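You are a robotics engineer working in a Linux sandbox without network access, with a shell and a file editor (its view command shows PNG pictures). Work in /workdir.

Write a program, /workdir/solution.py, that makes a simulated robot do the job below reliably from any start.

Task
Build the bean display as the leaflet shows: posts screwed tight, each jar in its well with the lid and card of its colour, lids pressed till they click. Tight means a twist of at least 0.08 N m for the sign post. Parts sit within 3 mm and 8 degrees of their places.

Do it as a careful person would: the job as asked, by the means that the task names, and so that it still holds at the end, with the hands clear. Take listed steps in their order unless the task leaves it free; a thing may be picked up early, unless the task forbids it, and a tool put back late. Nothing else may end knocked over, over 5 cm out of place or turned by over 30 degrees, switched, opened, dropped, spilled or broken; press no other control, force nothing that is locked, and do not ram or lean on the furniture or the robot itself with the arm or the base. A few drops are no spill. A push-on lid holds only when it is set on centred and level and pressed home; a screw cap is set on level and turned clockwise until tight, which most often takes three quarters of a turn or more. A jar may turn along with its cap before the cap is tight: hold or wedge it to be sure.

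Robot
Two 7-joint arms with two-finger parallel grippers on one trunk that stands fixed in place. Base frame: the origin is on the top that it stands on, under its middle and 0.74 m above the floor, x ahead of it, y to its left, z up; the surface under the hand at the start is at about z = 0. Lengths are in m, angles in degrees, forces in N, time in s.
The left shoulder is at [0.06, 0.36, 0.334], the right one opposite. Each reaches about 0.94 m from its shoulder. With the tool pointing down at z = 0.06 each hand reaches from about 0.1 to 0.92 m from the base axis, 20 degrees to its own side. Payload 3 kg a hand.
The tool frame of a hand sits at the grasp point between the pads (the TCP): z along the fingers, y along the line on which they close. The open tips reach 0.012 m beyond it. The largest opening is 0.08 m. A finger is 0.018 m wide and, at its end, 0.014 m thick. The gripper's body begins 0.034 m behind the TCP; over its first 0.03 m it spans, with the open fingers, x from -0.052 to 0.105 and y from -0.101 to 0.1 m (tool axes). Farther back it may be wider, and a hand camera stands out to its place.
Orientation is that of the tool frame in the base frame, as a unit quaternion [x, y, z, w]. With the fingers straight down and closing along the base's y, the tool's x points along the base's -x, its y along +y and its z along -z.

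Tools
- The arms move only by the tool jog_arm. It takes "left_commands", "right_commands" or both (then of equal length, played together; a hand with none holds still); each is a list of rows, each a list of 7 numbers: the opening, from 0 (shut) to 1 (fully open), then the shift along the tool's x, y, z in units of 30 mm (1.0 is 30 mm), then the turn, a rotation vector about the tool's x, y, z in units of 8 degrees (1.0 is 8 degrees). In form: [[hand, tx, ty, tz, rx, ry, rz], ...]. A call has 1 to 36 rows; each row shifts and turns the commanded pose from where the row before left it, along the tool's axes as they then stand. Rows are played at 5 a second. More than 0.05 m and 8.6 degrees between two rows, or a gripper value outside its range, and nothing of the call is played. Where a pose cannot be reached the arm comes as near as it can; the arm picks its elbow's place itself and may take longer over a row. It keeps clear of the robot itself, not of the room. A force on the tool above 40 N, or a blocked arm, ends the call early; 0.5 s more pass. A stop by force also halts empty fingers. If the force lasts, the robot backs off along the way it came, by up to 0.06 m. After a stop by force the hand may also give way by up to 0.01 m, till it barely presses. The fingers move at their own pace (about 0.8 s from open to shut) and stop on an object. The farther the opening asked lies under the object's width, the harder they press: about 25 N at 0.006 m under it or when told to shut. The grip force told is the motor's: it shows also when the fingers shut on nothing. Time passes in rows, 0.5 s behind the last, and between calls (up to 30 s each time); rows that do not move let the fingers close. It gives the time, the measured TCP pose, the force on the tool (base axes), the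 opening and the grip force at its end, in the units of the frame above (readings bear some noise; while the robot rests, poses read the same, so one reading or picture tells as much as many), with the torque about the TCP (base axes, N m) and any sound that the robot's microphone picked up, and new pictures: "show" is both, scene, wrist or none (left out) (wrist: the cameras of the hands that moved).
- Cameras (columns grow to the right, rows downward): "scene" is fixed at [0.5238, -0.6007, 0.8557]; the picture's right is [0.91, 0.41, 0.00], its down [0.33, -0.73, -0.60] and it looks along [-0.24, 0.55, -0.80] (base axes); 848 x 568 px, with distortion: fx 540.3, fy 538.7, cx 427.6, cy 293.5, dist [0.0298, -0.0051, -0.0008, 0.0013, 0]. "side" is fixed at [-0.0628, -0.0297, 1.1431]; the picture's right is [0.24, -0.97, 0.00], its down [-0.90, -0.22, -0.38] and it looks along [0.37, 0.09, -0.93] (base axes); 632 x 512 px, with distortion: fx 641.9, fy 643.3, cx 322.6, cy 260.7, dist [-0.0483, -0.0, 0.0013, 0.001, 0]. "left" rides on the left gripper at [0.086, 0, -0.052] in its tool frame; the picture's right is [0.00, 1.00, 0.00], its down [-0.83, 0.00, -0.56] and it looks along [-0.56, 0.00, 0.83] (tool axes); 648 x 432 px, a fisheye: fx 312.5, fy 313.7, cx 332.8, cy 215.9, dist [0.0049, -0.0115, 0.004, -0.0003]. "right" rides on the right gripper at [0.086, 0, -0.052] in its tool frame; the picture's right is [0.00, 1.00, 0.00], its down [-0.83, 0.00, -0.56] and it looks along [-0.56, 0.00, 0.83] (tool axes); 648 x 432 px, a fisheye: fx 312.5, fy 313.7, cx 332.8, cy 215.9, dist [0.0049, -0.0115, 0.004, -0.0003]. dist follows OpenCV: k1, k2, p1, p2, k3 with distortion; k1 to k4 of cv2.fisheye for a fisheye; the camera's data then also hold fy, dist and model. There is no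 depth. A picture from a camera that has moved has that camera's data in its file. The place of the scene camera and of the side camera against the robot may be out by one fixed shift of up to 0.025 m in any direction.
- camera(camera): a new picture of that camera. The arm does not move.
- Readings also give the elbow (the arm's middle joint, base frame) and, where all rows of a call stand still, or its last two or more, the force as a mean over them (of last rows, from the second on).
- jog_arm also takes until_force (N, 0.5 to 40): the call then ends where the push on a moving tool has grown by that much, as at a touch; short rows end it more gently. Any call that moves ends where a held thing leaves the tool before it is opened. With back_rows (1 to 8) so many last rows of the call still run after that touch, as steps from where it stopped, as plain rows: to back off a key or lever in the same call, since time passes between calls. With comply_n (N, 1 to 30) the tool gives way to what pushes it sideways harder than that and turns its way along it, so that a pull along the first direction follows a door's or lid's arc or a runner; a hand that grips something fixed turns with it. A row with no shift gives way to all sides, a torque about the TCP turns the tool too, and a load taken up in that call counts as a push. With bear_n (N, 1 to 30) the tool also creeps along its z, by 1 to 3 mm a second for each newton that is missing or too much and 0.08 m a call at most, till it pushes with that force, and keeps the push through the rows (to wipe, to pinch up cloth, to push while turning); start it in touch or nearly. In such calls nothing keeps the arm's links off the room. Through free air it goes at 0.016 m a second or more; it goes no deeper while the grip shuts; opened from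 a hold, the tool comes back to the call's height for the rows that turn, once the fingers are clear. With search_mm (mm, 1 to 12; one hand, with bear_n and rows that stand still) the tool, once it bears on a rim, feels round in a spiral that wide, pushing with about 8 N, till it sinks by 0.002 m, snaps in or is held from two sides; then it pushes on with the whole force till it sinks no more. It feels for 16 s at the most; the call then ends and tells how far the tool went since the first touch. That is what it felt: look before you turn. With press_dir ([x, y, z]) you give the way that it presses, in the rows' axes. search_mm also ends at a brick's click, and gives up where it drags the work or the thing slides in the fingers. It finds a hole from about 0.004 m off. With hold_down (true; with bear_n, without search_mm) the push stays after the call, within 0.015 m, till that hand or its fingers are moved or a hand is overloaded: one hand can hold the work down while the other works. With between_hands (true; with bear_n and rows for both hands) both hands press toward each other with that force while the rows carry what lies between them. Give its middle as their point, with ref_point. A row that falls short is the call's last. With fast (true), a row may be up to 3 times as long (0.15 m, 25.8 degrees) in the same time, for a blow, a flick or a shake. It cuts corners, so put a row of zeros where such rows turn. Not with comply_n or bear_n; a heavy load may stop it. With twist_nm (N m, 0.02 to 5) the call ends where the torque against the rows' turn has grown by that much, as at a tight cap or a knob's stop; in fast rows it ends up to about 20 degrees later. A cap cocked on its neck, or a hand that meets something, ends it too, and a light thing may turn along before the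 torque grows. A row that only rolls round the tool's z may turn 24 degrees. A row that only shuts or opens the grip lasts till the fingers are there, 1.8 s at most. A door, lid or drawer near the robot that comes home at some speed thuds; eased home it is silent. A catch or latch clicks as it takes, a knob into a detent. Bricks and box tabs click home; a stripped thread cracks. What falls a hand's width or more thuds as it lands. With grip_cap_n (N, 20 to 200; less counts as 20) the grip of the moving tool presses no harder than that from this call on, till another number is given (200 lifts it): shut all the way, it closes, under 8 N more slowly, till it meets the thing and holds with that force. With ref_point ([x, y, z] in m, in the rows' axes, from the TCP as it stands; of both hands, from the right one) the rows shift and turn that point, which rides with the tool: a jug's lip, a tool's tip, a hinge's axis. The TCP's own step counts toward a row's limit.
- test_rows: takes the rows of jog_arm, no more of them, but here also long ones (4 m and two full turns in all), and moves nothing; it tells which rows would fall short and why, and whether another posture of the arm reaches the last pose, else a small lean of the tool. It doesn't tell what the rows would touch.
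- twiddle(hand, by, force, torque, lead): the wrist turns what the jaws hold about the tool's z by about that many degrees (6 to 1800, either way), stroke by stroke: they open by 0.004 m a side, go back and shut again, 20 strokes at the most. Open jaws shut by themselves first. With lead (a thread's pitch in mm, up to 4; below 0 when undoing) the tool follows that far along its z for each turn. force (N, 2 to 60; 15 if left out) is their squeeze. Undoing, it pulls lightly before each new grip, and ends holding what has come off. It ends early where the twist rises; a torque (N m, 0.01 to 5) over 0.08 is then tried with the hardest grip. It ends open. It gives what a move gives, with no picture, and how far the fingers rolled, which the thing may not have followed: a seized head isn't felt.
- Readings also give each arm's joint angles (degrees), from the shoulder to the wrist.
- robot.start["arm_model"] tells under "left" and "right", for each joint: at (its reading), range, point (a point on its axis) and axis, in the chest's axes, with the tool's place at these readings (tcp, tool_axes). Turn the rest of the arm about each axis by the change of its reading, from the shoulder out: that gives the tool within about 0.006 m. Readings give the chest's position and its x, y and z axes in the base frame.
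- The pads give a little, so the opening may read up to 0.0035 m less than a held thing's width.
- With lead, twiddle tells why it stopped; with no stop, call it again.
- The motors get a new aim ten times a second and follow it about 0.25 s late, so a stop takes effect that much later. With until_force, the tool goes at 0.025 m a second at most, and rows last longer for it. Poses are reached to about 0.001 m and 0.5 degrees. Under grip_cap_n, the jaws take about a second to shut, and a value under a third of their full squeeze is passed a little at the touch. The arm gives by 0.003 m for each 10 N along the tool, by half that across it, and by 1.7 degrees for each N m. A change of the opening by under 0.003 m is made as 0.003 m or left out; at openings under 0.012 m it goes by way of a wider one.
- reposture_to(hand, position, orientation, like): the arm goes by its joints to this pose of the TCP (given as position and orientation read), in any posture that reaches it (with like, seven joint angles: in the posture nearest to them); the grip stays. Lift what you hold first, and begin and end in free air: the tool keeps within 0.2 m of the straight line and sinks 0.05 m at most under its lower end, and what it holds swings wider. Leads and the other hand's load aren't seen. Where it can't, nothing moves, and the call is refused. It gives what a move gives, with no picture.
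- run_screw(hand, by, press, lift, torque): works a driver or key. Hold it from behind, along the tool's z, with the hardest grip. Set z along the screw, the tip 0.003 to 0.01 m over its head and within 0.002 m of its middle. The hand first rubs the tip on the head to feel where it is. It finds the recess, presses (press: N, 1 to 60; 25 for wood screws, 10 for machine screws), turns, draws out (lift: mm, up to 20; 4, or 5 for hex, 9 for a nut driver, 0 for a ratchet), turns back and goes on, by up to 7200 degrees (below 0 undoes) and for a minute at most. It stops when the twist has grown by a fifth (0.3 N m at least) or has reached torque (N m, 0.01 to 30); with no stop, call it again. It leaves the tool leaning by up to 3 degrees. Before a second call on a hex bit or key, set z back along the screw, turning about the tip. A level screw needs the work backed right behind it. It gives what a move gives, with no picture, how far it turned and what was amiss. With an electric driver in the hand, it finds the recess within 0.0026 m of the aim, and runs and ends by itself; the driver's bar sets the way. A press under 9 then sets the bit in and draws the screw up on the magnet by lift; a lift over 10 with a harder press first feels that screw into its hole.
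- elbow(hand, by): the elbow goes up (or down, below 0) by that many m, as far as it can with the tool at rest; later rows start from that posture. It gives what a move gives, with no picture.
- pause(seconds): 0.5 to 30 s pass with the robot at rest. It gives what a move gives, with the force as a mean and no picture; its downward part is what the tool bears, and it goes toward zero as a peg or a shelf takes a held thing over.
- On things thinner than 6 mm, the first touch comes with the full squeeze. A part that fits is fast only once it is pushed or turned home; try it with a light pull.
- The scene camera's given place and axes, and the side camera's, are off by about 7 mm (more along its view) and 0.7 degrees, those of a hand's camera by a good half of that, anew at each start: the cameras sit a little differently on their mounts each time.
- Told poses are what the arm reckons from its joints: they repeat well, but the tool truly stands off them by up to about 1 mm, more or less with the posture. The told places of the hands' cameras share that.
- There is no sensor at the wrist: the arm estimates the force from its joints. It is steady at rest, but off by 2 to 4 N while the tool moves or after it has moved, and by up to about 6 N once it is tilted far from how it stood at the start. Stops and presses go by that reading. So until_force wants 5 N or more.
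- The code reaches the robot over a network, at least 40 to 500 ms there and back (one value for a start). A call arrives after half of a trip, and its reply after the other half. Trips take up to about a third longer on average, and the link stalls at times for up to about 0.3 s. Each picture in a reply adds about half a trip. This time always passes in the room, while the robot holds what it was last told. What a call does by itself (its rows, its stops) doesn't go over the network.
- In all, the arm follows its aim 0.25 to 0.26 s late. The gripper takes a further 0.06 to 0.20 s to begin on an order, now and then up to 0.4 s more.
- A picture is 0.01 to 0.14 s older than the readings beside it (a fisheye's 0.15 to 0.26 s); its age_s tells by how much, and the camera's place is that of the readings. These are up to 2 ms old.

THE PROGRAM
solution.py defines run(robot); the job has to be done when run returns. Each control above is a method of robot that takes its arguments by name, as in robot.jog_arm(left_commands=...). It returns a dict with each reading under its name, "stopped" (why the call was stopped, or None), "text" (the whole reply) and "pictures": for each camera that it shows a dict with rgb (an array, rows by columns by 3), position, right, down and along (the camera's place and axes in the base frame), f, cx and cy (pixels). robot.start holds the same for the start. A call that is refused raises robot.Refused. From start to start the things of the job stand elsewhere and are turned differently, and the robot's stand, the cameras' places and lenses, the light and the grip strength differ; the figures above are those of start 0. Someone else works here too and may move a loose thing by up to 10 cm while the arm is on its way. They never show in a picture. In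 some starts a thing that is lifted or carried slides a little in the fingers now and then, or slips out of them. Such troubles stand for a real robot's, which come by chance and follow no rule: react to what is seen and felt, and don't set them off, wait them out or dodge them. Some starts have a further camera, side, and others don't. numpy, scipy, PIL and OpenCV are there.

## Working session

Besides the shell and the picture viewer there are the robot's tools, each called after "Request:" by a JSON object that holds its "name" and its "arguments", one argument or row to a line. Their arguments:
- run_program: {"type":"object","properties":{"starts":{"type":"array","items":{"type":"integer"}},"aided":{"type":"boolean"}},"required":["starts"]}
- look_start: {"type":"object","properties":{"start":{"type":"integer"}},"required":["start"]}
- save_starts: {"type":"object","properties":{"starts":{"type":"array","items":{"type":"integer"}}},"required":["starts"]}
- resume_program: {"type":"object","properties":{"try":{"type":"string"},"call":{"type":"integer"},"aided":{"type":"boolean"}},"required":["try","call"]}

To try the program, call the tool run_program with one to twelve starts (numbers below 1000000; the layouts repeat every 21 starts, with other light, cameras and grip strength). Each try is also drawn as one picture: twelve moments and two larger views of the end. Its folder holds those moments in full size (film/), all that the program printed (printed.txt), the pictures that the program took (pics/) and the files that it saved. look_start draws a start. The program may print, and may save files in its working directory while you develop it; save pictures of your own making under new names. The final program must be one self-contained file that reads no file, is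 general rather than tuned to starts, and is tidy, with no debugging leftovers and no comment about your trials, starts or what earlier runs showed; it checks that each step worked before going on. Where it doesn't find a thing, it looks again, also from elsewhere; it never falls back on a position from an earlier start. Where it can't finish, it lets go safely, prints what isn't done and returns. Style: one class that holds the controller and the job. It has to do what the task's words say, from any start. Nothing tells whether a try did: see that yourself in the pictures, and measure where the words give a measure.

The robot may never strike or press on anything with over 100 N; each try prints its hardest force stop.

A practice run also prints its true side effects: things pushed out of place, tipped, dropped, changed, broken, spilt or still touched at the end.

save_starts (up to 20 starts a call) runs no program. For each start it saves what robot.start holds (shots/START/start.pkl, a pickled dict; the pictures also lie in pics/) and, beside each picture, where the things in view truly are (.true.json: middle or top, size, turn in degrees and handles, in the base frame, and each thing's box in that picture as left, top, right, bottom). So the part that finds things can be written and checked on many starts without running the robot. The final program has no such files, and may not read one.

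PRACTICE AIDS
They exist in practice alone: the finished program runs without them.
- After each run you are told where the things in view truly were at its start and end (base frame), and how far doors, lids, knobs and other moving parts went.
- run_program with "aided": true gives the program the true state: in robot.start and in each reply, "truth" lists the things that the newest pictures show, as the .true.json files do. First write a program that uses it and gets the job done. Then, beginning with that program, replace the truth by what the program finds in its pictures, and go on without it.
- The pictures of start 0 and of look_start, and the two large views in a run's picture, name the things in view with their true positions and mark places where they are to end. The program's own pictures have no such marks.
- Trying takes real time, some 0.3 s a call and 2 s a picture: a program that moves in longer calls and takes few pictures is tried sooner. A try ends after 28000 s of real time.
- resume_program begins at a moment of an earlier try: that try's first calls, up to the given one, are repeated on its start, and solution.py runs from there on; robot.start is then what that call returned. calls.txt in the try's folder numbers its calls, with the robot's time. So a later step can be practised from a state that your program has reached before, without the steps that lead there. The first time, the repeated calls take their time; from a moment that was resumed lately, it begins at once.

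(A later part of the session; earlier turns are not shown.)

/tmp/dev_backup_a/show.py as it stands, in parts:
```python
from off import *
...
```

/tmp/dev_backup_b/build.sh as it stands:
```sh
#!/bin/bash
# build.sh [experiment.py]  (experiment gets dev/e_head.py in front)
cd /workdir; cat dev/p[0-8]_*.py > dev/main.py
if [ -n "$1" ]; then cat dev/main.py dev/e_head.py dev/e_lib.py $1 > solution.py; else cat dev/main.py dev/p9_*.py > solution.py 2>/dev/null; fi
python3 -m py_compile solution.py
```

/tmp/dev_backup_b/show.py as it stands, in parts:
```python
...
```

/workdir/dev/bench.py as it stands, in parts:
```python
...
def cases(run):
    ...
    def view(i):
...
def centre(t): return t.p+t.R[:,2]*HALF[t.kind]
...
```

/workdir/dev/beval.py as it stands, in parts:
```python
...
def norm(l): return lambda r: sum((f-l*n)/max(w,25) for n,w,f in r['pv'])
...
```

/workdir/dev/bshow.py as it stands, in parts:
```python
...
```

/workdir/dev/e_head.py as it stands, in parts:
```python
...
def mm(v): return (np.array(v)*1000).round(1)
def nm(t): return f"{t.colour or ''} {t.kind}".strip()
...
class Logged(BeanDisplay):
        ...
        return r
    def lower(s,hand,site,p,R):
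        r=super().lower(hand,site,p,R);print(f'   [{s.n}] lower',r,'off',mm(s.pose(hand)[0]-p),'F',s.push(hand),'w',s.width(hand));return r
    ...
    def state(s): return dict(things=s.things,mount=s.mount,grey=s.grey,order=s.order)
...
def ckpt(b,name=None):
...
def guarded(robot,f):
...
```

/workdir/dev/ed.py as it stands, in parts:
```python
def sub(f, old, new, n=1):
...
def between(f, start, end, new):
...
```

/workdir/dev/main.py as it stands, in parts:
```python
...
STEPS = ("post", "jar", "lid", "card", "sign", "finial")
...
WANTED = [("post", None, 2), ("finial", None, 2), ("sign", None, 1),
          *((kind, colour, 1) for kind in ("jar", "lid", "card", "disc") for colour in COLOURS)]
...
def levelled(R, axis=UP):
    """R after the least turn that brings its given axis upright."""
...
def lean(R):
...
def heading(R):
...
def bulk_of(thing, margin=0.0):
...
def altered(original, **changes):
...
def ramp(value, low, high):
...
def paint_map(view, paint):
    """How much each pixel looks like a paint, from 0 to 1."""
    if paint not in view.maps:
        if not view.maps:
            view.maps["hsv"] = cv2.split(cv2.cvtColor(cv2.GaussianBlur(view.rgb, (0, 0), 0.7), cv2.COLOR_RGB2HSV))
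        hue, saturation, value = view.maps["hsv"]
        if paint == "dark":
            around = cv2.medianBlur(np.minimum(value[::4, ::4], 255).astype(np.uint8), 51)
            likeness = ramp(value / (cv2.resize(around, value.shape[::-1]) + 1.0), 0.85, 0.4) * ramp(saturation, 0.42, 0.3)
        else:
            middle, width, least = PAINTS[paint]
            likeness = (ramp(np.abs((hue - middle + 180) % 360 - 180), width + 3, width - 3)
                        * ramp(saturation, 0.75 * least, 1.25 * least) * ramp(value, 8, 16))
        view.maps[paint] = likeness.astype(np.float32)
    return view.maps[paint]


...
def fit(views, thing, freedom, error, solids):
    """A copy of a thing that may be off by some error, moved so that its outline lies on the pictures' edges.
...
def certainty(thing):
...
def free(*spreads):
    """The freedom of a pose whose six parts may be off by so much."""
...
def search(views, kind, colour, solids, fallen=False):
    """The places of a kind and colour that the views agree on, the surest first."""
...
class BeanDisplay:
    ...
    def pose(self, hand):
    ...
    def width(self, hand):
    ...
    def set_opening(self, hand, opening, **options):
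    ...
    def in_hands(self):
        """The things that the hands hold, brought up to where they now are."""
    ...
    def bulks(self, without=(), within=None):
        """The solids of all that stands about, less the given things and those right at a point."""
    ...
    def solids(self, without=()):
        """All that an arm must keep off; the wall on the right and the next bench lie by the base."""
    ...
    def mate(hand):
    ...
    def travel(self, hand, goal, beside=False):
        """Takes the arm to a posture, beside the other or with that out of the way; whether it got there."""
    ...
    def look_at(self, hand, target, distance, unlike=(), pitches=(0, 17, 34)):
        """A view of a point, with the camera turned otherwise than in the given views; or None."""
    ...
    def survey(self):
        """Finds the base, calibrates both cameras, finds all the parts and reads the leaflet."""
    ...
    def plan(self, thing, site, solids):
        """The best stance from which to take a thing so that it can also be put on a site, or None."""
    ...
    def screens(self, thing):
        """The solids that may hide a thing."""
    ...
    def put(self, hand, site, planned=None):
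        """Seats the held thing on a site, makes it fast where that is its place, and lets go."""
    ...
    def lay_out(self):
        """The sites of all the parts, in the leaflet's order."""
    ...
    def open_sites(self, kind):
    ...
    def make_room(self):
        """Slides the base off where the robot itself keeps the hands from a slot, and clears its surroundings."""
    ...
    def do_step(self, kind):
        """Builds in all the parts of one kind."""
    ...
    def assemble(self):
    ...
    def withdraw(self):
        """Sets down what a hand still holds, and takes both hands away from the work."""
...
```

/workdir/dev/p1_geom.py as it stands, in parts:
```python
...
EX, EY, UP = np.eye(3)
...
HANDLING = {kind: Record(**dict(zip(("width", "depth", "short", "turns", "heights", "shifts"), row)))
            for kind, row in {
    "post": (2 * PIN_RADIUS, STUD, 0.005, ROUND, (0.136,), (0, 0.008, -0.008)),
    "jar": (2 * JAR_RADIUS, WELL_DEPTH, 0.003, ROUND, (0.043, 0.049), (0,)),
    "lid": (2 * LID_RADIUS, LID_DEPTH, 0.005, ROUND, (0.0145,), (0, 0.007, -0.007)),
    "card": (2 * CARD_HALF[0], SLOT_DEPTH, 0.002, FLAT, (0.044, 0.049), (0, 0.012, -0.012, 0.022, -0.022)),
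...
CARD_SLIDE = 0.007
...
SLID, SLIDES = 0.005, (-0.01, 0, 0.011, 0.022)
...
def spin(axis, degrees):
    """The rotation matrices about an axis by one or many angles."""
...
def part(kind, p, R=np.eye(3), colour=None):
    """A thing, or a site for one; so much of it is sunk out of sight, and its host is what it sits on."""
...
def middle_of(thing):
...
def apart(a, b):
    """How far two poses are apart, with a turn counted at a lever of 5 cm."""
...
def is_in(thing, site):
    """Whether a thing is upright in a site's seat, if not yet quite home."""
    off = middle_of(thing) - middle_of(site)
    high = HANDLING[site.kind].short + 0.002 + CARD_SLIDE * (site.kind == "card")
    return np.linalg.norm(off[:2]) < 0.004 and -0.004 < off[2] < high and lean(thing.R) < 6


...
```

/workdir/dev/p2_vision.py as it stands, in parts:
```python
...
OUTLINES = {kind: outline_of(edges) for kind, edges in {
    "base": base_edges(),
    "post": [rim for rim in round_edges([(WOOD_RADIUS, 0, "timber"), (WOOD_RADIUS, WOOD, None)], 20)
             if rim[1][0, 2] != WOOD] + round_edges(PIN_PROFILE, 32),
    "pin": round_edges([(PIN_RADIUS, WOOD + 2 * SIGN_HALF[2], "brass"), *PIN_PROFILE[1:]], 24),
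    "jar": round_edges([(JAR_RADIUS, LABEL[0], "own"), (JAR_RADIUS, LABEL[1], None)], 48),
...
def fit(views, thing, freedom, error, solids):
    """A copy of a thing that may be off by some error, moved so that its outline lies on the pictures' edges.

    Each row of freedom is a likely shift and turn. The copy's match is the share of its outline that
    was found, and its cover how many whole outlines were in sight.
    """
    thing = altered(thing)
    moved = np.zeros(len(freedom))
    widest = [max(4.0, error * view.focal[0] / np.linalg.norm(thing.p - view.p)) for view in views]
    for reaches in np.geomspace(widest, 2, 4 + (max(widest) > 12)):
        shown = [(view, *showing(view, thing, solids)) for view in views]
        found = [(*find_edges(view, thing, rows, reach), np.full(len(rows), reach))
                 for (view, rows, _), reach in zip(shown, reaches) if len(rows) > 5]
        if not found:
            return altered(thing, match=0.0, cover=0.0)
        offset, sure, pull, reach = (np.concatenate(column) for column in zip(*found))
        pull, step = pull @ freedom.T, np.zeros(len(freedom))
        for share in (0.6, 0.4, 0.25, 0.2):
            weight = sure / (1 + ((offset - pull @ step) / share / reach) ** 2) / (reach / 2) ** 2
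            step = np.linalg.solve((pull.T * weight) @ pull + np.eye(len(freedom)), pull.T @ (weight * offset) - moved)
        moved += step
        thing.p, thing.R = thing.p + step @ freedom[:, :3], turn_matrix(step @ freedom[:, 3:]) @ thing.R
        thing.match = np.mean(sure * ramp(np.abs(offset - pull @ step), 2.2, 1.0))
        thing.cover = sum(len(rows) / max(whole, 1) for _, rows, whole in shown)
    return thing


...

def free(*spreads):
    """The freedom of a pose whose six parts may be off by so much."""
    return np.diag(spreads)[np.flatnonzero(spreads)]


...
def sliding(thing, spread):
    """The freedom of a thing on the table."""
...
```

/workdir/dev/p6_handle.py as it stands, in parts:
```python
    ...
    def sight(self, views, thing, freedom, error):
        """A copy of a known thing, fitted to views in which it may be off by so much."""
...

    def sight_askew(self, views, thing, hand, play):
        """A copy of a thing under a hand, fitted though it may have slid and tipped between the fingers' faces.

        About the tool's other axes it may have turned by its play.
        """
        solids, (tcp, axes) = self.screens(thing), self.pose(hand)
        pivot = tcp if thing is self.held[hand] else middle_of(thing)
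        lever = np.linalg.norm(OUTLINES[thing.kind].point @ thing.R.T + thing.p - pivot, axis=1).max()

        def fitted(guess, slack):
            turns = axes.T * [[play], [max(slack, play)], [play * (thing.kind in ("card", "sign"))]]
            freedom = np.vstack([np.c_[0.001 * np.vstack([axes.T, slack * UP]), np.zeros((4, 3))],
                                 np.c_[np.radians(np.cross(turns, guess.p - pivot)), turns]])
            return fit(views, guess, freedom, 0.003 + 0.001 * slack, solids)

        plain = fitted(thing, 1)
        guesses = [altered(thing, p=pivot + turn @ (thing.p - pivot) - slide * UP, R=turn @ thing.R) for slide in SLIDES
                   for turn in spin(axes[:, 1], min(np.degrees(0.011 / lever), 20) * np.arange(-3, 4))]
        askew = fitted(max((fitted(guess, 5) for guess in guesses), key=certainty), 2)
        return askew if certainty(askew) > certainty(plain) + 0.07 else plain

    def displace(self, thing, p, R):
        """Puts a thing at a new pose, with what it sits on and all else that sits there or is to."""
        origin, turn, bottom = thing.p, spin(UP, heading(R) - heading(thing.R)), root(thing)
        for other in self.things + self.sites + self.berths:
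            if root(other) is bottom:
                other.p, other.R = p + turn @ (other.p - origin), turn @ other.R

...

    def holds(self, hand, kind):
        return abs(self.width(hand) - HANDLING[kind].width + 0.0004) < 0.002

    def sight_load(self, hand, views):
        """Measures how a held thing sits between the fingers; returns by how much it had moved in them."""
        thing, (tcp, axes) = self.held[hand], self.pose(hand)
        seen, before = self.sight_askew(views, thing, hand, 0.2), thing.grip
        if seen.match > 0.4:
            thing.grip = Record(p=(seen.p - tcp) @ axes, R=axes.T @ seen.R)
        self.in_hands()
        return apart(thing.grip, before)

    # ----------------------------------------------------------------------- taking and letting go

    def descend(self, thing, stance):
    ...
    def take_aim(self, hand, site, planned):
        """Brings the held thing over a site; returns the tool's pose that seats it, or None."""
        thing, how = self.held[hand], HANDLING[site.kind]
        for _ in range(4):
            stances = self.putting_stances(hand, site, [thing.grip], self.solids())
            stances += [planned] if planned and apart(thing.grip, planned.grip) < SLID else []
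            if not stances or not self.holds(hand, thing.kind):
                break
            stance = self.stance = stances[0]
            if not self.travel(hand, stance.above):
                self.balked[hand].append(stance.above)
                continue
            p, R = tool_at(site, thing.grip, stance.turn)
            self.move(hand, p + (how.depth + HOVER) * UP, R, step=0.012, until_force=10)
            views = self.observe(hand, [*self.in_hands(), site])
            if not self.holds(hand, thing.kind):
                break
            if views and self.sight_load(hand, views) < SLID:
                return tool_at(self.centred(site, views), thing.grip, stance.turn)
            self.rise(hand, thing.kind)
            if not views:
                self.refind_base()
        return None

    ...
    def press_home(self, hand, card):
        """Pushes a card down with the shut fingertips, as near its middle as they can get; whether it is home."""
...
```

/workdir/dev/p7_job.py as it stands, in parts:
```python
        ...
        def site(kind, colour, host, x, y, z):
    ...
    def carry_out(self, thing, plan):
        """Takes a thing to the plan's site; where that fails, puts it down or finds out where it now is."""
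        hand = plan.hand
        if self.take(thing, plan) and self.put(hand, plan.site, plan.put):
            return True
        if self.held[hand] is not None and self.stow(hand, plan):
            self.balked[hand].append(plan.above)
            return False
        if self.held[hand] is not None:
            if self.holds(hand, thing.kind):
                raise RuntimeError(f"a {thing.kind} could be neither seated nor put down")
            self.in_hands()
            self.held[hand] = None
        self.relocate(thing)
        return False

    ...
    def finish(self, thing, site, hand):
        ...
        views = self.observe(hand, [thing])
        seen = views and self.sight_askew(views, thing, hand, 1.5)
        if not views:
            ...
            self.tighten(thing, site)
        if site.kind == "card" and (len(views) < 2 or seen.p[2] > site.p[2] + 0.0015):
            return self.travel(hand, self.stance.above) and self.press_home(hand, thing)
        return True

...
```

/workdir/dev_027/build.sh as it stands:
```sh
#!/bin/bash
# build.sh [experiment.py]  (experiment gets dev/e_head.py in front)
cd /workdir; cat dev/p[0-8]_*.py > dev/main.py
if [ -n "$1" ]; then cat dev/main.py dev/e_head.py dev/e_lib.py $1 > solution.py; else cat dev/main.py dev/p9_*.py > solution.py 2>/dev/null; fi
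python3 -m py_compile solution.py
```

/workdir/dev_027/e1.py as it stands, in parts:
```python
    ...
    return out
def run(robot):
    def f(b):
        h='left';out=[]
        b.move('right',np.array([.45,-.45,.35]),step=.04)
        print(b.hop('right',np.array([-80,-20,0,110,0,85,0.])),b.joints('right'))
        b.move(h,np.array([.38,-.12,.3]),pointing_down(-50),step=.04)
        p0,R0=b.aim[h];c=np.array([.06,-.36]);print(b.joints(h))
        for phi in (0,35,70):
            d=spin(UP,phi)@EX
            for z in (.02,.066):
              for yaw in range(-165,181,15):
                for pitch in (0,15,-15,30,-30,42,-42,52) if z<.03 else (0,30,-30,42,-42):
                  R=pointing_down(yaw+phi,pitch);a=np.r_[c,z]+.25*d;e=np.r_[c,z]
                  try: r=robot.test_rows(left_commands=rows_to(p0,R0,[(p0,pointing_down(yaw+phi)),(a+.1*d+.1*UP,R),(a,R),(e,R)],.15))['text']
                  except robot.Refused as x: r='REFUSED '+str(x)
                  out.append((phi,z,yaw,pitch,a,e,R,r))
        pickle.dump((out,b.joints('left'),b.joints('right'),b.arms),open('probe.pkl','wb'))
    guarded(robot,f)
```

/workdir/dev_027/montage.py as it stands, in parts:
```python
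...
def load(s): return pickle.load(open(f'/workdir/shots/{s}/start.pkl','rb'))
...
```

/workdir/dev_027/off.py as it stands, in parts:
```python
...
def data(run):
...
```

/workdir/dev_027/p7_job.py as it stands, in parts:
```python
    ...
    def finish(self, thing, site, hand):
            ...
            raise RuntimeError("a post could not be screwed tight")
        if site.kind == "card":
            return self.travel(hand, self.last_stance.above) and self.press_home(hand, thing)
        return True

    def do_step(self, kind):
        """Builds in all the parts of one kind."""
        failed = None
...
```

```bash
cd /workdir && grep -v -E "confirms|track_base|centred" runs/028_start25/log.txt | grep -v -E "^\s+\{" | grep -A14 "== blue card" | cut -c1-200; grep -h -E "TRAVEL|REFUSED|SHORT|STOW|NOT SEEN|RELOC|FINISH" runs/028_start25/log.txt runs/028_start39/log.txt | cut -c1-200; cd dev; python show.py 028_start25 111 112 113 114
```

```text
-- ckpt 469 == blue card [ 335.6 -521.4    5. ] -> [ 220.2 -197.4   14. ] right pitch 30 grip [ 0. 22. 44.] cost 6.1 t=1106 cpu=102
      #112 take_aim v2 m0.74 c1.25 d[-0.7  0.3 -0.6] r2.7 lean2.7 TRUE[ 0.3 -1.7  0.2] t0
   [494] jog_arm right stopped in row 4 (right hand): FORCE [ 220.2 -173.6   72.1] [-2.8  1.1 -1.1]
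   [495] jog_arm right stopped in row 12 (right hand): it sank and bears again, or is held from two sides [ 218.3 -173.8   58.7] [-0.3  1.3 -1.1]
   [497] bear 8 {'search_mm': 3} sank -13.4 went [ -1.9  -0.2 -13.4] F [-0.2  1.3 -1.1]
   [498] lower True off [-1.6  1.   6.5] F [-1.1  2.4 -2.2] w 0.0035
      #114 seen_in v2 m0.95 c0.82 d[ 0.3  0.2 -1.4] r0.6 lean0.5 TRUE[ 0.6 -1.9  1.9] t3
      #116 finish v2 m0.90 c1.42 d[-0.   0.2 -1.9] r1.0 lean0.9 TRUE[-0.5 -0.9  1.9] t0
-- ckpt 504 == green card [ 278.6 -441.8    5. ] -> [ 216.9 -113.4   14. ] left pitch 15 grip [ 0. 22. 44.] cost 5.7 t=1169 cpu=105
      #119 take_aim v2 m0.73 c1.66 d[0.  0.  0.2] r0.1 lean0.1 TRUE[ 0.2 -0.3 -0.4] t0
   [536] lower True off [0.5 0.1 6.8] F [-2.3  1.7 -0.6] w 0.0035
      #121 seen_in v2 m0.75 c1.25 d[-0.2  0.   0.6] r0.1 lean0.1 TRUE[ 0.  -0.4 -0.4] t0
      #123 finish v2 m0.81 c1.48 d[  0.3  -0.3 -18.7] r0.8 lean0.5 TRUE[-0.1  0.3 18.7] t0
   FINISH FALSE
Traceback (most recent call last):
```

View /workdir/dev/out/a.png

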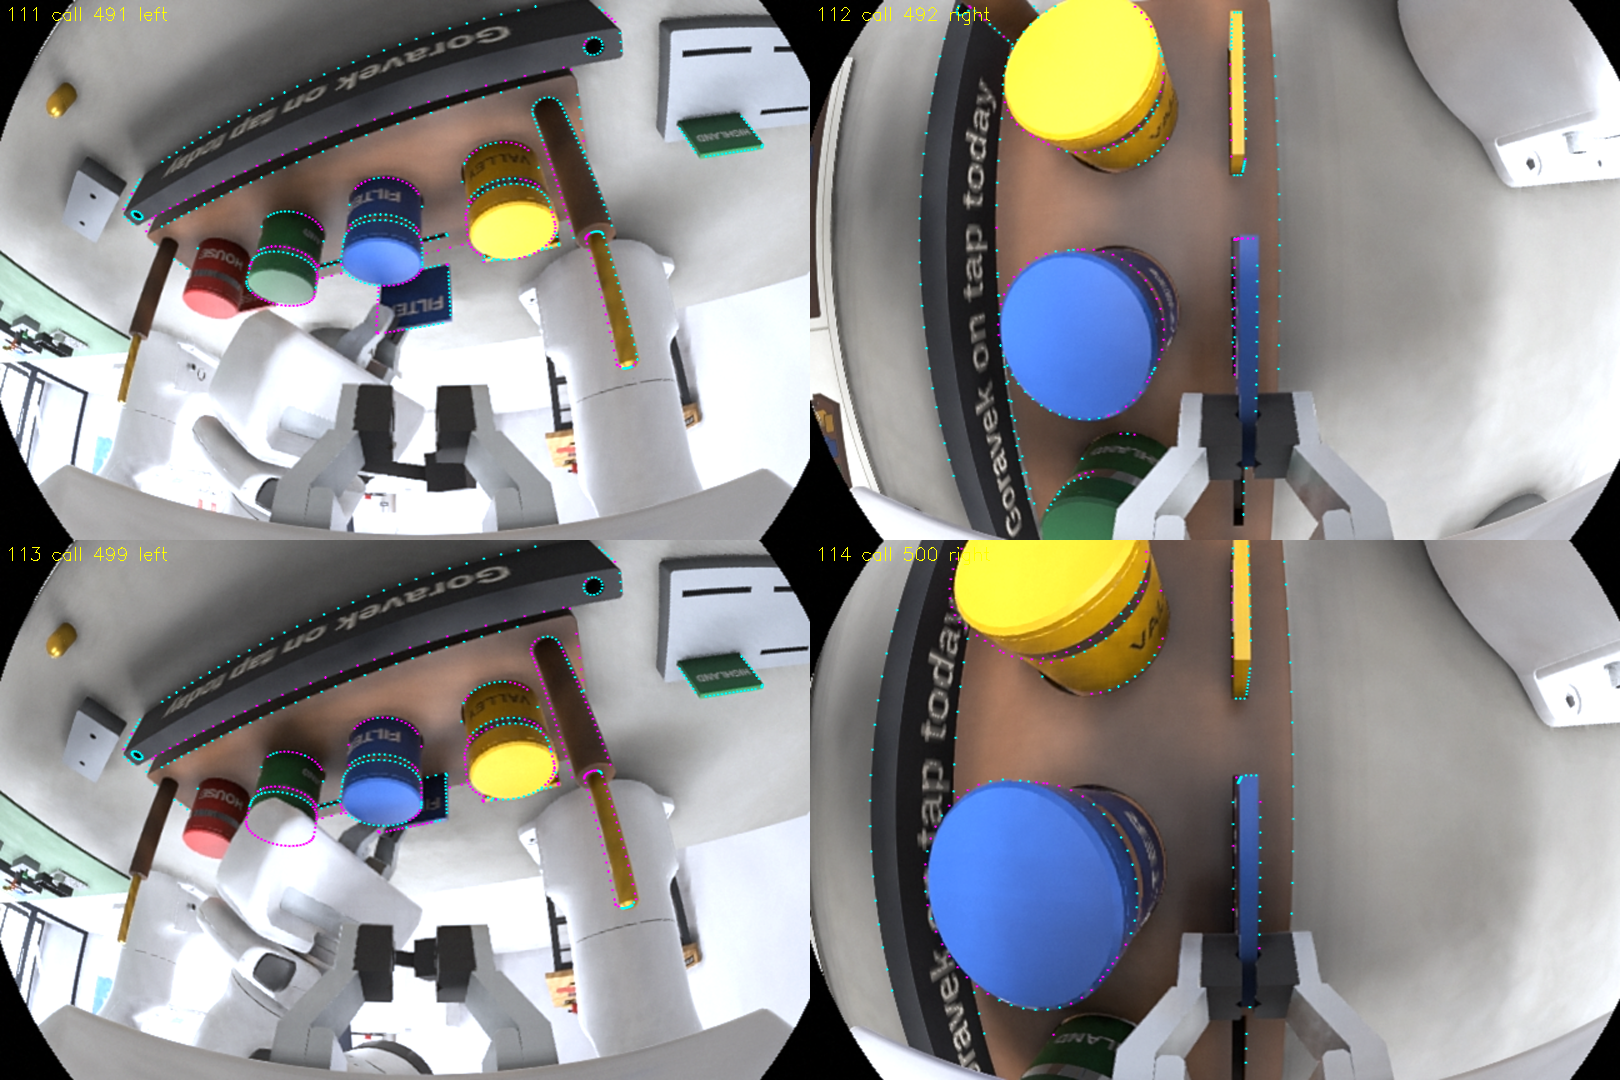

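```bash
cd /workdir && grep -v -E "track_base|centred" runs/028_start39/log.txt | grep -v -E "^\s+\{" | grep -B12 -A14 "RELOCATE" | cut -c1-200; grep -h "TRUE" runs/028_start39/log.txt | awk '{print $2,$4,$5,$0}' | grep -oE "(take_aim|seen_in|finish) v. m.*" | awk '{print}' | sed -E 's/ +/ /g' | awk '{ if ($3<"m0.65") print }'
```

```text
-- ckpt 297 == red lid [ 467.7 -492.3    0. ] -> [258.4  58.7  66. ] right pitch 0 grip [ 0.   0.  14.5] cost 2.4 t=829 cpu=65
      #75 confirms red lid m0.92 c1.00 d[-0.2  0.3  0. ] r[0. 0. 0.]
      #77 take_aim v2 m0.58 c1.36 d[-0.3 -0.1  0.4] r0.8 lean0.8 TRUE[-0.4 -0.4 -0.5] t0
   [319] jog_arm right stopped in row 11 (right hand): FORCE [260.6  59.3  81.1] [ 1.1 -1.6  2. ]
   [319] lower True off [0.2 0.1 2. ] F [ 1.1 -1.6  2. ] w 0.0515
      #79 seen_in v2 m0.55 c1.41 d[-0.2  0.  -0.3] r0.3 lean0.6 TRUE[ 0.4 -0.3 -0.2] t0
   [322] heard snap
   [324] bear 30 {} sank -4.0 went [ 0.3  1.3 -4.1] F [ 1.6 -0.3  3.7]
      #81 finish v2 m0.69 c2.00 d[ 0.5  0.2 -0.3] r2.6 lean2.6 TRUE[-0.  -0.1  0.9] t0
-- ckpt 328 == green lid [459.5 -86.2   0. ] -> [258.7 -25.   66. ] right pitch 0 grip [ 0.   0.  14.5] cost 2.2 t=895 cpu=69
      #82 confirms green lid m0.00 c1.00 d[0. 0. 0.] r[0. 0. 0.]
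      #83 confirms green lid m0.00 c2.00 d[0. 0. 0.] r[0. 0. 0.]
   RELOCATE green lid
      #85 confirms green lid m0.00 c2.00 d[0. 0. 0.] r[0. 0. 0.]
      #85 confirms green lid m0.00 c2.00 d[0. 0. 0.] r[0. 0. 0.]
   FOUND [ 20.4 -91.5   0. ] lean 0.0 0.0
   CARRY_OUT FAILED
-- ckpt 345 == green lid [ 479.9 -177.7    0. ] -> [258.7 -25.   66. ] right pitch 0 grip [ 0.   0.  14.5] cost 2.0 t=931 cpu=71
      #86 confirms green lid m0.97 c1.00 d[ 0.1 -0.   0. ] r[0. 0. 0.]
      #88 take_aim v2 m0.90 c1.11 d[ 0.  -0.1 -0.3] r0.9 lean0.7 TRUE[-0.8 -0.6 -0.1] t0
   [360] jog_arm right stopped in row 11 (right hand): FORCE [258.4 -24.7  81.4] [ 2.3 -1.   1.5]
   [360] lower True off [ 0.6 -0.3  1.1] F [ 2.3 -1.   1.5] w 0.0508
      #90 seen_in v2 m0.89 c1.11 d[-0.   0.4  0.5] r0.2 lean0.4 TRUE[-0.5 -0.6 -0.1] t1
   [363] heard snap
   [365] bear 30 {} sank -1.7 went [-0.2 -0.5 -1.4] F [ 2.9 -0.8  1. ]
      #92 finish v2 m0.86 c1.73 d[-0.8 -0.4 -0.1] r1.0 lean1.0 TRUE[-0.   0.   0.6] t0
-- ckpt 369 == red card [ 327.8 -454.4    5. ] -> [207.7  59.2  14. ] left pitch 15 grip [ 0. 22. 44.] cost 5.4 t=979 cpu=77
take_aim v2 m0.43 c1.39 d[ 0.5 -0. 1.1] r0.0 lean0.2 TRUE[-0.2 0.6 -0.6] t0
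seen_in v2 m0.56 c0.98 d[0.3 0.6 0.1] r0.0 lean0.2 TRUE[-0.8 -0.1 -1.2] t1
take_aim v2 m0.58 c1.36 d[-0.3 -0.1 0.4] r0.8 lean0.8 TRUE[-0.4 -0.4 -0.5] t0
seen_in v2 m0.55 c1.41 d[-0.2 0. -0.3] r0.3 lean0.6 TRUE[ 0.4 -0.3 -0.2] t0
finish v2 m0.63 c1.51 d[-0.7 -0.3 0.5] r0.5 lean0.3 TRUE[-0. 0.1 0. ] t0
take_aim v2 m0.57 c1.31 d[ 0.5 -0.4 1. ] r0.0 lean0.2 TRUE[-0.7 1.3 -0.9] t0
```

```bash
cd /workdir/dev && cat ed.py && cat > bmatch.py <<'E'
from bench import *
import main
res={}
for run in sys.argv[1:]:
    for c in cases(run):
        if c.true is None or c.tilt>3: continue
        t=altered(c.thing,R=levelled(c.thing.R) if c.tilt<1 else c.thing.R);t.p=c.thing.p+c.true-centre(t)+np.random.default_rng(c.i).normal(0,.0007,3)
        held=c.who!='finish'
        if held: c.b.held[c.hand]=t
        sol=c.b.screens(c.thing)
        sol=c.b.bulks([c.thing])
        t=fit(c.views,t,free(.0015,.0015,.0015,1,1,.3),.004,sol)
        res.setdefault(c.kind,[]).append((t.match,*(centre(t)-c.true)*1000,lean(t.R)))
for k,v in res.items():
    v=np.array(v);print(k,len(v),'match mean %.2f min %.2f'%(v[:,0].mean(),v[:,0].min()),'bias z %.2f'%v[:,3].mean(),'rms',np.sqrt((v[:,1:]**2).mean(0)),'max',np.abs(v[:,1:]).max(0))
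E
R="028_start24 028_start25 028_start39 028_start41"; ./build.sh; OMP_NUM_THREADS=1 python bmatch.py $R; cp p2_vision.py /tmp/p2.bak
python - <<'E'
from ed import *
sub('p2_vision.py','''            likeness = (ramp(np.abs((hue - middle + 180) % 360 - 180), width + 3, width - 3)
                        * ramp(saturation, 0.75 * least, 1.25 * least) * ramp(value, 8, 16))''','''            depth = 0.45 * ramp(saturation, 0.1, 0.17) + 0.55 * ramp(saturation, 0.75 * least, 1.25 * least)
            likeness = ramp(np.abs((hue - middle + 180) % 360 - 180), width + 3, width - 3) * depth * ramp(value, 8, 16)''')
E
./build.sh;  OMP_NUM_THREADS=1 python bmatch.py $R
```

```text
def sub(f, old, new, n=1):
    s=open('/workdir/dev/'+f).read()
    assert s.count(old)>=1, (f, old[:70])
    assert n!=1 or s.count(old)==1, (f,'multiple',old[:70])
    open('/workdir/dev/'+f,'w').write(s.replace(old,new))
def between(f, start, end, new):
    s=open('/workdir/dev/'+f).read()
    i=s.index(start); j=s.index(end,i+1) if end else len(s)
    open('/workdir/dev/'+f,'w').write(s[:i]+new+s[j:])
lid 39 match mean 0.76 min 0.25 bias z -0.05 rms [0.51 0.41 1.01 0.76] max [1.14 0.89 5.43 1.96]
post 12 match mean 0.83 min 0.74 bias z 1.07 rms [0.39 0.38 1.11 0.37] max [0.69 0.67 1.48 0.91]
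jar 42 match mean 0.89 min 0.00 bias z -0.63 rms [0.49 0.6  0.68 0.36] max [1.26 1.46 1.77 0.95]
card 43 match mean 0.82 min 0.46 bias z 0.32 rms [0.51 0.65 1.46 0.35] max [1.06 1.77 7.4  1.33]
sign 6 match mean 0.73 min 0.63 bias z 0.16 rms [0.62 0.49 0.42 0.53] max [1.02 1.1  0.82 0.75]
finial 12 match mean 0.80 min 0.58 bias z 0.42 rms [0.57 0.82 0.64 0.29] max [1.16 1.82 1.3  0.66]
lid 39 match mean 0.85 min 0.28 bias z -0.10 rms [0.51 0.4  0.92 0.76] max [1.14 0.89 4.73 1.74]
post 12 match mean 0.84 min 0.73 bias z 1.05 rms [0.4  0.4  1.1  0.31] max [0.7  0.68 1.47 0.58]
jar 42 match mean 0.90 min 0.00 bias z -0.63 rms [0.49 0.6  0.68 0.36] max [1.25 1.46 1.75 1.  ]
card 43 match mean 0.85 min 0.46 bias z 0.49 rms [0.52 0.66 1.32 0.34] max [1.05 1.78 7.41 1.37]
sign 6 match mean 0.73 min 0.63 bias z 0.16 rms [0.62 0.49 0.42 0.54] max [1.02 1.1  0.82 0.75]
finial 12 match mean 0.89 min 0.72 bias z 0.70 rms [0.52 0.74 0.88 0.3 ] max [0.97 1.72 1.69 0.68]
```

```bash
cd /workdir/dev && sed -i 's/^        res.setdefault(c.kind/        if np.linalg.norm(centre(t)-c.true)>.003 or t.match<.55: print(run,c.i,c.who,c.kind,c.tilt,round(t.match,2),(centre(t)-c.true)*1000,per_view(c.views,t,sol))\n&/' bmatch.py && (OMP_NUM_THREADS=1 python bmatch.py 028_start24 028_start25 028_start39 028_start41 | grep 028 &
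cat > bsurvey.py <<'E'
from bench import *
for run in sys.argv[1:]:
    D,V=data(run);n=pickle.load(open(f'/workdir/runs/{run}/ck_survey.pkl','rb'))[0];b=state(run,'survey')
    W=[v for v in V if int(v.tag)<=n];out=[]
    for kind,colour,count in WANTED:
        S=search(W,kind,colour,bulk_of(b.base));ref=[t for t in b.things if t.kind==kind and t.colour==colour]
        err=max([min(np.linalg.norm(s.p-t.p) for t in ref)*1000 for s in S[:count]]) if ref else 0
        out.append((kind,min(certainty(s) for s in S[:count]),certainty(S[count]) if len(S)>count else 0,err))
    print(run,' '.join(f"{k}:{min(o[1] for o in out if o[0]==k):.2f}/{max(o[2] for o in out if o[0]==k):.2f}/{max(o[3] for o in out if o[0]==k):.1f}" for k in dict.fromkeys(o[0] for o in out)))
E
OMP_NUM_THREADS=1 python bsurvey.py $(cd ../runs; ls -d 028_* 027_* | head -10); wait)
```

```text
028_start24 45 take_aim jar 0 0.0 [ 0.08 -0.98  0.2 ] [(0, 0, 0.0), (0, 40, 0.0)]
028_start24 96 take_aim lid 1 0.28 [-0.18 -0.3   4.73] [(46, 56, 21.859489259144652), (45, 56, 5.964763957521557)]
028_start24 137 take_aim card 2 0.46 [0.5  0.15 7.41] [(23, 56, 15.0), (42, 56, 16.390788938229285)]
027_start24 post:0.80/0.00/0.1 finial:0.85/0.14/0.1 sign:0.83/0.00/0.0 jar:0.82/0.36/0.0 lid:0.93/0.33/0.1 card:0.90/0.30/0.1 disc:0.95/0.58/0.0
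027_start25 post:0.75/0.05/0.1 finial:0.93/0.18/0.0 sign:0.89/0.20/0.0 jar:0.81/0.35/0.0 lid:0.92/0.27/0.0 card:0.91/0.24/0.1 disc:0.95/0.61/0.0
027_start26 post:0.58/0.00/0.1 finial:0.89/0.20/0.2 sign:0.48/0.26/0.1 jar:0.83/0.41/0.1 lid:0.91/0.26/0.3 card:0.87/0.20/0.2 disc:0.94/0.60/0.0
027_start27 post:0.65/0.00/0.1 finial:0.92/0.21/0.0 sign:0.86/0.22/0.0 jar:0.77/0.35/0.1 lid:0.91/0.31/0.1 card:0.91/0.25/0.0 disc:0.95/0.57/0.0
027_start28 post:0.71/0.00/0.1 finial:0.91/0.20/0.0 sign:0.84/0.00/0.0 jar:0.84/0.32/0.0 lid:0.91/0.33/0.1 card:0.88/0.27/0.3 disc:0.94/0.59/0.0
027_start29 post:0.81/0.10/0.1 finial:0.97/0.22/0.0 sign:0.89/0.25/0.0 jar:0.77/0.30/0.0 lid:0.94/0.34/0.0 card:0.88/0.23/0.1 disc:0.94/0.60/0.0
027_start30 post:0.75/0.03/0.2 finial:0.94/0.17/0.2 sign:0.84/0.22/0.0 jar:0.73/0.40/0.3 lid:0.88/0.30/0.2 card:0.85/0.26/0.1 disc:0.92/0.57/0.0
027_start32 post:0.70/0.10/0.1 finial:0.91/0.18/0.0 sign:0.81/0.27/0.0 jar:0.73/0.25/0.2 lid:0.84/0.32/0.1 card:0.90/0.21/0.1 disc:0.96/0.57/0.0
027_start36 post:0.84/0.06/0.1 finial:0.80/0.19/0.0 sign:0.84/0.00/0.0 jar:0.75/0.25/0.0 lid:0.89/0.30/0.1 card:0.90/0.26/0.0 disc:0.95/0.63/0.0
027_start38 post:0.71/0.00/0.1 finial:0.94/0.17/0.1 sign:0.88/0.00/0.0 jar:0.81/0.31/0.0 lid:0.95/0.34/0.0 card:0.89/0.34/0.1 disc:0.93/0.60/0.0
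```

```bash
cd /workdir/dev && python - <<'E'
from ed import *
sub('p2_vision.py','''    Each row of freedom is a likely shift and turn. The copy's match is the share of its outline that
    was found, and its cover how many whole outlines were in sight.''','''    Each row of freedom is a likely shift and turn. The copy's match is the share that was found of its
    outline's samples in sight, and its cover how many whole outlines those make.''')
sub('p2_vision.py','return altered(thing, match=0.0, cover=0.0)','return altered(thing, match=0.0, cover=0.0, samples=0)')
sub('p2_vision.py','''        thing.cover = sum(len(rows) / max(whole, 1) for _, rows, whole in shown)
''','''        thing.cover, thing.samples = sum(len(rows) / max(whole, 1) for _, rows, whole in shown), len(sure)
''')
sub('p2_vision.py','''def free(*spreads):''','''def support(thing):
    """The evidence for a fitted pose: samples that were found count for it, and those that were not against."""
    return (thing.match - 0.4) * thing.samples


def free(*spreads):''')
between('p6_handle.py','    def sight_askew(','    def displace(','''    def sight_askew(self, views, thing, hand, site):
        """A copy of a thing over or in a site, under a hand, fitted though it may have slid and tipped.

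        It counts as having done so only where the pictures speak against the pose that it should have.
        """
        solids, (tcp, axes) = self.screens(thing), self.pose(hand)
        pivot, play = (tcp, 0.2) if thing is self.held[hand] else (middle_of(thing), 1.5)
        lever = np.linalg.norm(OUTLINES[thing.kind].point @ thing.R.T + thing.p - pivot, axis=1).max()

        def fitted(guess, slack):
            turns = axes.T * [[play], [max(slack, play)], [play * (thing.kind in ("card", "sign"))]]
            freedom = np.vstack([np.c_[0.001 * np.vstack([axes.T, slack * UP]), np.zeros((4, 3))],
                                 np.c_[np.radians(np.cross(turns, guess.p - pivot)), turns]])
            return fit(views, guess, freedom, 0.003 + 0.001 * slack, solids)

        plain = fitted(thing, 1)
        if (1 - plain.match) * plain.samples < 8:
            return plain
        tips = spin(axes[:, 1], min(np.degrees(0.011 / lever), 20) * np.arange(-3, 4))
        fits = [fitted(altered(thing, p=pivot + tip @ (thing.p - pivot) - slide * UP, R=tip @ thing.R), 5)
                for slide in SLIDES if thing.p[2] - slide > site.p[2] - 0.006 for tip in tips]
        askew = fitted(max((seen for seen in fits if seen.p[2] > site.p[2] - 0.004), key=support, default=plain), 2)
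        return askew if askew.match > plain.match + 0.08 and support(askew) > support(plain) + 4 else plain

''')
between('p6_handle.py','    def holds(','    # ----------------------------------------------------------------------- taking','''    def holds(self, hand, kind):
        """Whether a thing is still between the shut fingers, if only by a narrower part."""
        return self.width(hand) > 0.8 * HANDLING[kind].width - 0.002

    def sight_load(self, hand, views, site):
        """Measures how a held thing sits between the fingers; returns by how much it had moved in them."""
        thing, (tcp, axes) = self.held[hand], self.pose(hand)
        seen, before = self.sight_askew(views, thing, hand, site), thing.grip
        if seen.match > 0.4:
            thing.grip = Record(p=(seen.p - tcp) @ axes, R=axes.T @ seen.R)
        self.in_hands()
        return apart(thing.grip, before)

''')
sub('p6_handle.py','''        if self.holds(hand, thing.kind):
            tcp, axes''','''        if abs(self.width(hand) - HANDLING[thing.kind].width + 0.0005) < 0.0025:
            tcp, axes''')
sub('p6_handle.py','self.sight_load(hand, views) < SLID','self.sight_load(hand, views, site) < SLID')
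sub('p6_handle.py','            self.sight_load(hand, views)\n','            self.sight_load(hand, views, site)\n')
sub('p1_geom.py','and -0.004 < off[2] < high and','and off[2] < high and')
sub('p7_job.py','self.sight_askew(views, thing, hand, 1.5)','self.sight_askew(views, thing, hand, site)')
sub('p7_job.py','''        if site.kind == "card" and (len(views) < 2 or seen.p[2] > site.p[2] + 0.0015):
            return self.travel(hand, self.stance.above) and self.press_home(hand, thing)
''','''        if site.kind == "card":
            home, high = (self.sight(views, altered(thing, p=site.p + lift * UP), sliding(thing, 0.001), 0.002)
                          for lift in (0, CARD_SLIDE))
            if seen.p[2] > site.p[2] + 0.0015 or support(home) < support(high) + 5:
                return self.travel(hand, self.stance.above) and self.press_home(hand, thing)
''')
sub('p2_vision.py','''    widest = [max(4.0, error * view.focal[0] / np.linalg.norm(thing.p - view.p)) for view in views]
    for reaches in np.geomspace(widest, 2, 4 + (max(widest) > 12)):''','''    widest = np.array([max(4.0, error * view.focal[0] / np.linalg.norm(thing.p - view.p)) for view in views])
    for reaches in np.geomspace(widest, 2, 4 + (widest > 12).any()):''')
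E
./build.sh; python - <<'E'
from off import *
print(fit([],part('card',[0,0,0],colour='red'),free(.001,.001,0,0,0,0),.002,[]))
E
```

```text
namespace(kind='card', colour='red', p=array([0., 0., 0.]), R=array([[1., 0., 0.],
       [0., 1., 0.],
       [0., 0., 1.]]), sunk=0.014, match=0.0, cover=0.0, host=None, parked=False, samples=0)
```

```bash
cd /workdir && for f in $(grep -l "left the tool" runs/*/log.txt); do echo $f; grep -E "== |left the tool" $f | grep -B1 "left the tool" | cut -c1-170; done; grep -E "== |RELOC|Error" runs/027_start32/log.txt | tail -4 | cut -c1-170; python - <<'E'
import pickle
for s in (0,13,18,20,21,34):
    st=pickle.load(open(f'shots/{s}/start.pkl','rb'));print(s,st['left_position'],st['pictures']['left']['f'],st['pictures']['scene']['f'])
E
cat dev/e_lib.py | head -30
```

```text
runs/027_start36/log.txt
-- ckpt 172 == yellow jar [291.9 432.    0. ] -> [257.1   4.7  14.1] left pitch 30 grip [ 0.  0. 43.] cost 3.9 t=572 cpu=34
   [180] jog_arm left stopped in row 11 (left hand): the held thing left the tool [291.8 432.  112.8] [ 0.4 -0.4  0.3]
runs/027_start41/log.txt
-- ckpt 433 == sign [358.   29.7   0. ] -> [297.7  29.3 123. ] right pitch 0 grip [ 0.  20.  49.5] cost 6.6 t=1035 cpu=64
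   [444] jog_arm right stopped in row 6 (right hand): the held thing left the tool [359.4  50.1  79.2] [-0.2  0.4 -0.1]
--
-- ckpt 504 == finial [427.2 -77.3   0. ] -> [298.6 194.8 168. ] left pitch 15 grip [-0. -0. 22.] cost 3.6 t=1190 cpu=86
   [515] reposture_to left stopped (left hand): the held thing left the tool [414.2   0.5 169.1] [ 0.3 -0.8  0.9]
-- ckpt 222 == green jar [207.6 405.8   0. ] -> [260.  171.4  14. ] left pitch 52 grip [-0. -0. 49.] cost 6.5 t=636 cpu=63
   RELOCATE green jar False [0. 0. 0.]
    raise RuntimeError(f"a {thing.kind} was lost")
RuntimeError: a jar was lost
0 [0.3172, 0.4732, 0.3347] 312.5 540.3
13 [0.5024, 0.4457, 0.2722] 312.5 719.7
18 [0.508, 0.3887, 0.2475] 312.5 609.0
20 [0.4601, 0.4628, 0.3464] 312.5 595.2
21 [0.4675, 0.4819, 0.319] 312.5 729.8
34 [0.55, 0.3857, 0.2652] 312.5 346.2
```

```bash
cd /workdir/dev && python - <<'E'
from ed import *
sub('e_head.py','''    def lower(s,hand,site,p,R):''','''    drops={}
    def fumble(s,hand,when):
        t=s.held[hand]
        if t is not None and s.drops.get(t.kind,[None])[:1]==[when]:
            s.drops[t.kind].pop(0);print('   TEST DROP',nm(t),when,mm(s.pose(hand)[0]))
            s.set_opening(hand,HANDLING[t.kind].width+.008,rows=2);s.set_opening(hand,0,rows=2);return True
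    def take(s,thing,stance):
        r=super().take(thing,stance)
        if r: s.fumble(stance.hand,'rise')
        return r
    def hop(s,hand,*a):
        r=super().hop(hand,*a)
        return r and not s.fumble(hand,'hop')
    def lower(s,hand,site,p,R):''')
open('e_mix.py','w').write('''def run(robot):
    global STEPS
    key=round(robot.start['pictures']['scene']['f'],1) if 'pictures' in robot.start else 0
    def f(b):
        global STEPS
        try:
            if not b.surveyed:
                b.survey();ckpt(b,'survey');print(b.order,[(mm(m[:3]),m[3:]) for m in b.mount.values()])
                for t in b.things: print(nm(t),mm(t.p),round(heading(t.R),1),round(t.match,2),round(t.cover,1))
            if not b.sites: b.lay_out()
            if key in (540.3,719.7):
                w=['hop','rise'][::1 if key==540.3 else -1];b.drops={'post':w[:],'finial':w[:]}
                b.make_room()
                for k in('post','sign','finial'): b.do_step(k)
                return
            if key in (609.0,595.2):
                for i,t in enumerate(sorted(b.things,key=lambda t:t.kind)):
                    if t.kind in('jar','lid','card','sign'):
                        site=[u for u in b.sites if (u.kind,u.colour)==(t.kind,t.colour)][0];plan=b.plan(t,site,b.solids([t]))
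                        if plan:
                            b.drops={t.kind:['hop' if (i+(key==609.0))%2 else 'rise']};p,R=t.p,t.R
                            if b.take(t,plan):
                                if b.drops[t.kind]: b.travel(plan.hand,plan.put.above)
                                b.in_hands();b.held[plan.hand]=None;t.p=t.p*[1,1,0];t.R=R
                                b.look_at(plan.hand,t.p+.02*UP,.26);b.look_at(b.mate(plan.hand),t.p+.02*UP,.26)
                return
            if b.open_sites('post'): b.make_room()
            b.assemble()
            ckpt(b,'end');print('DONE')
        finally:
            b.withdraw()
    guarded(robot,f)
''')
E
cd ..; dev/build.sh dev/e_mix.py
```

```text
(no output)
```

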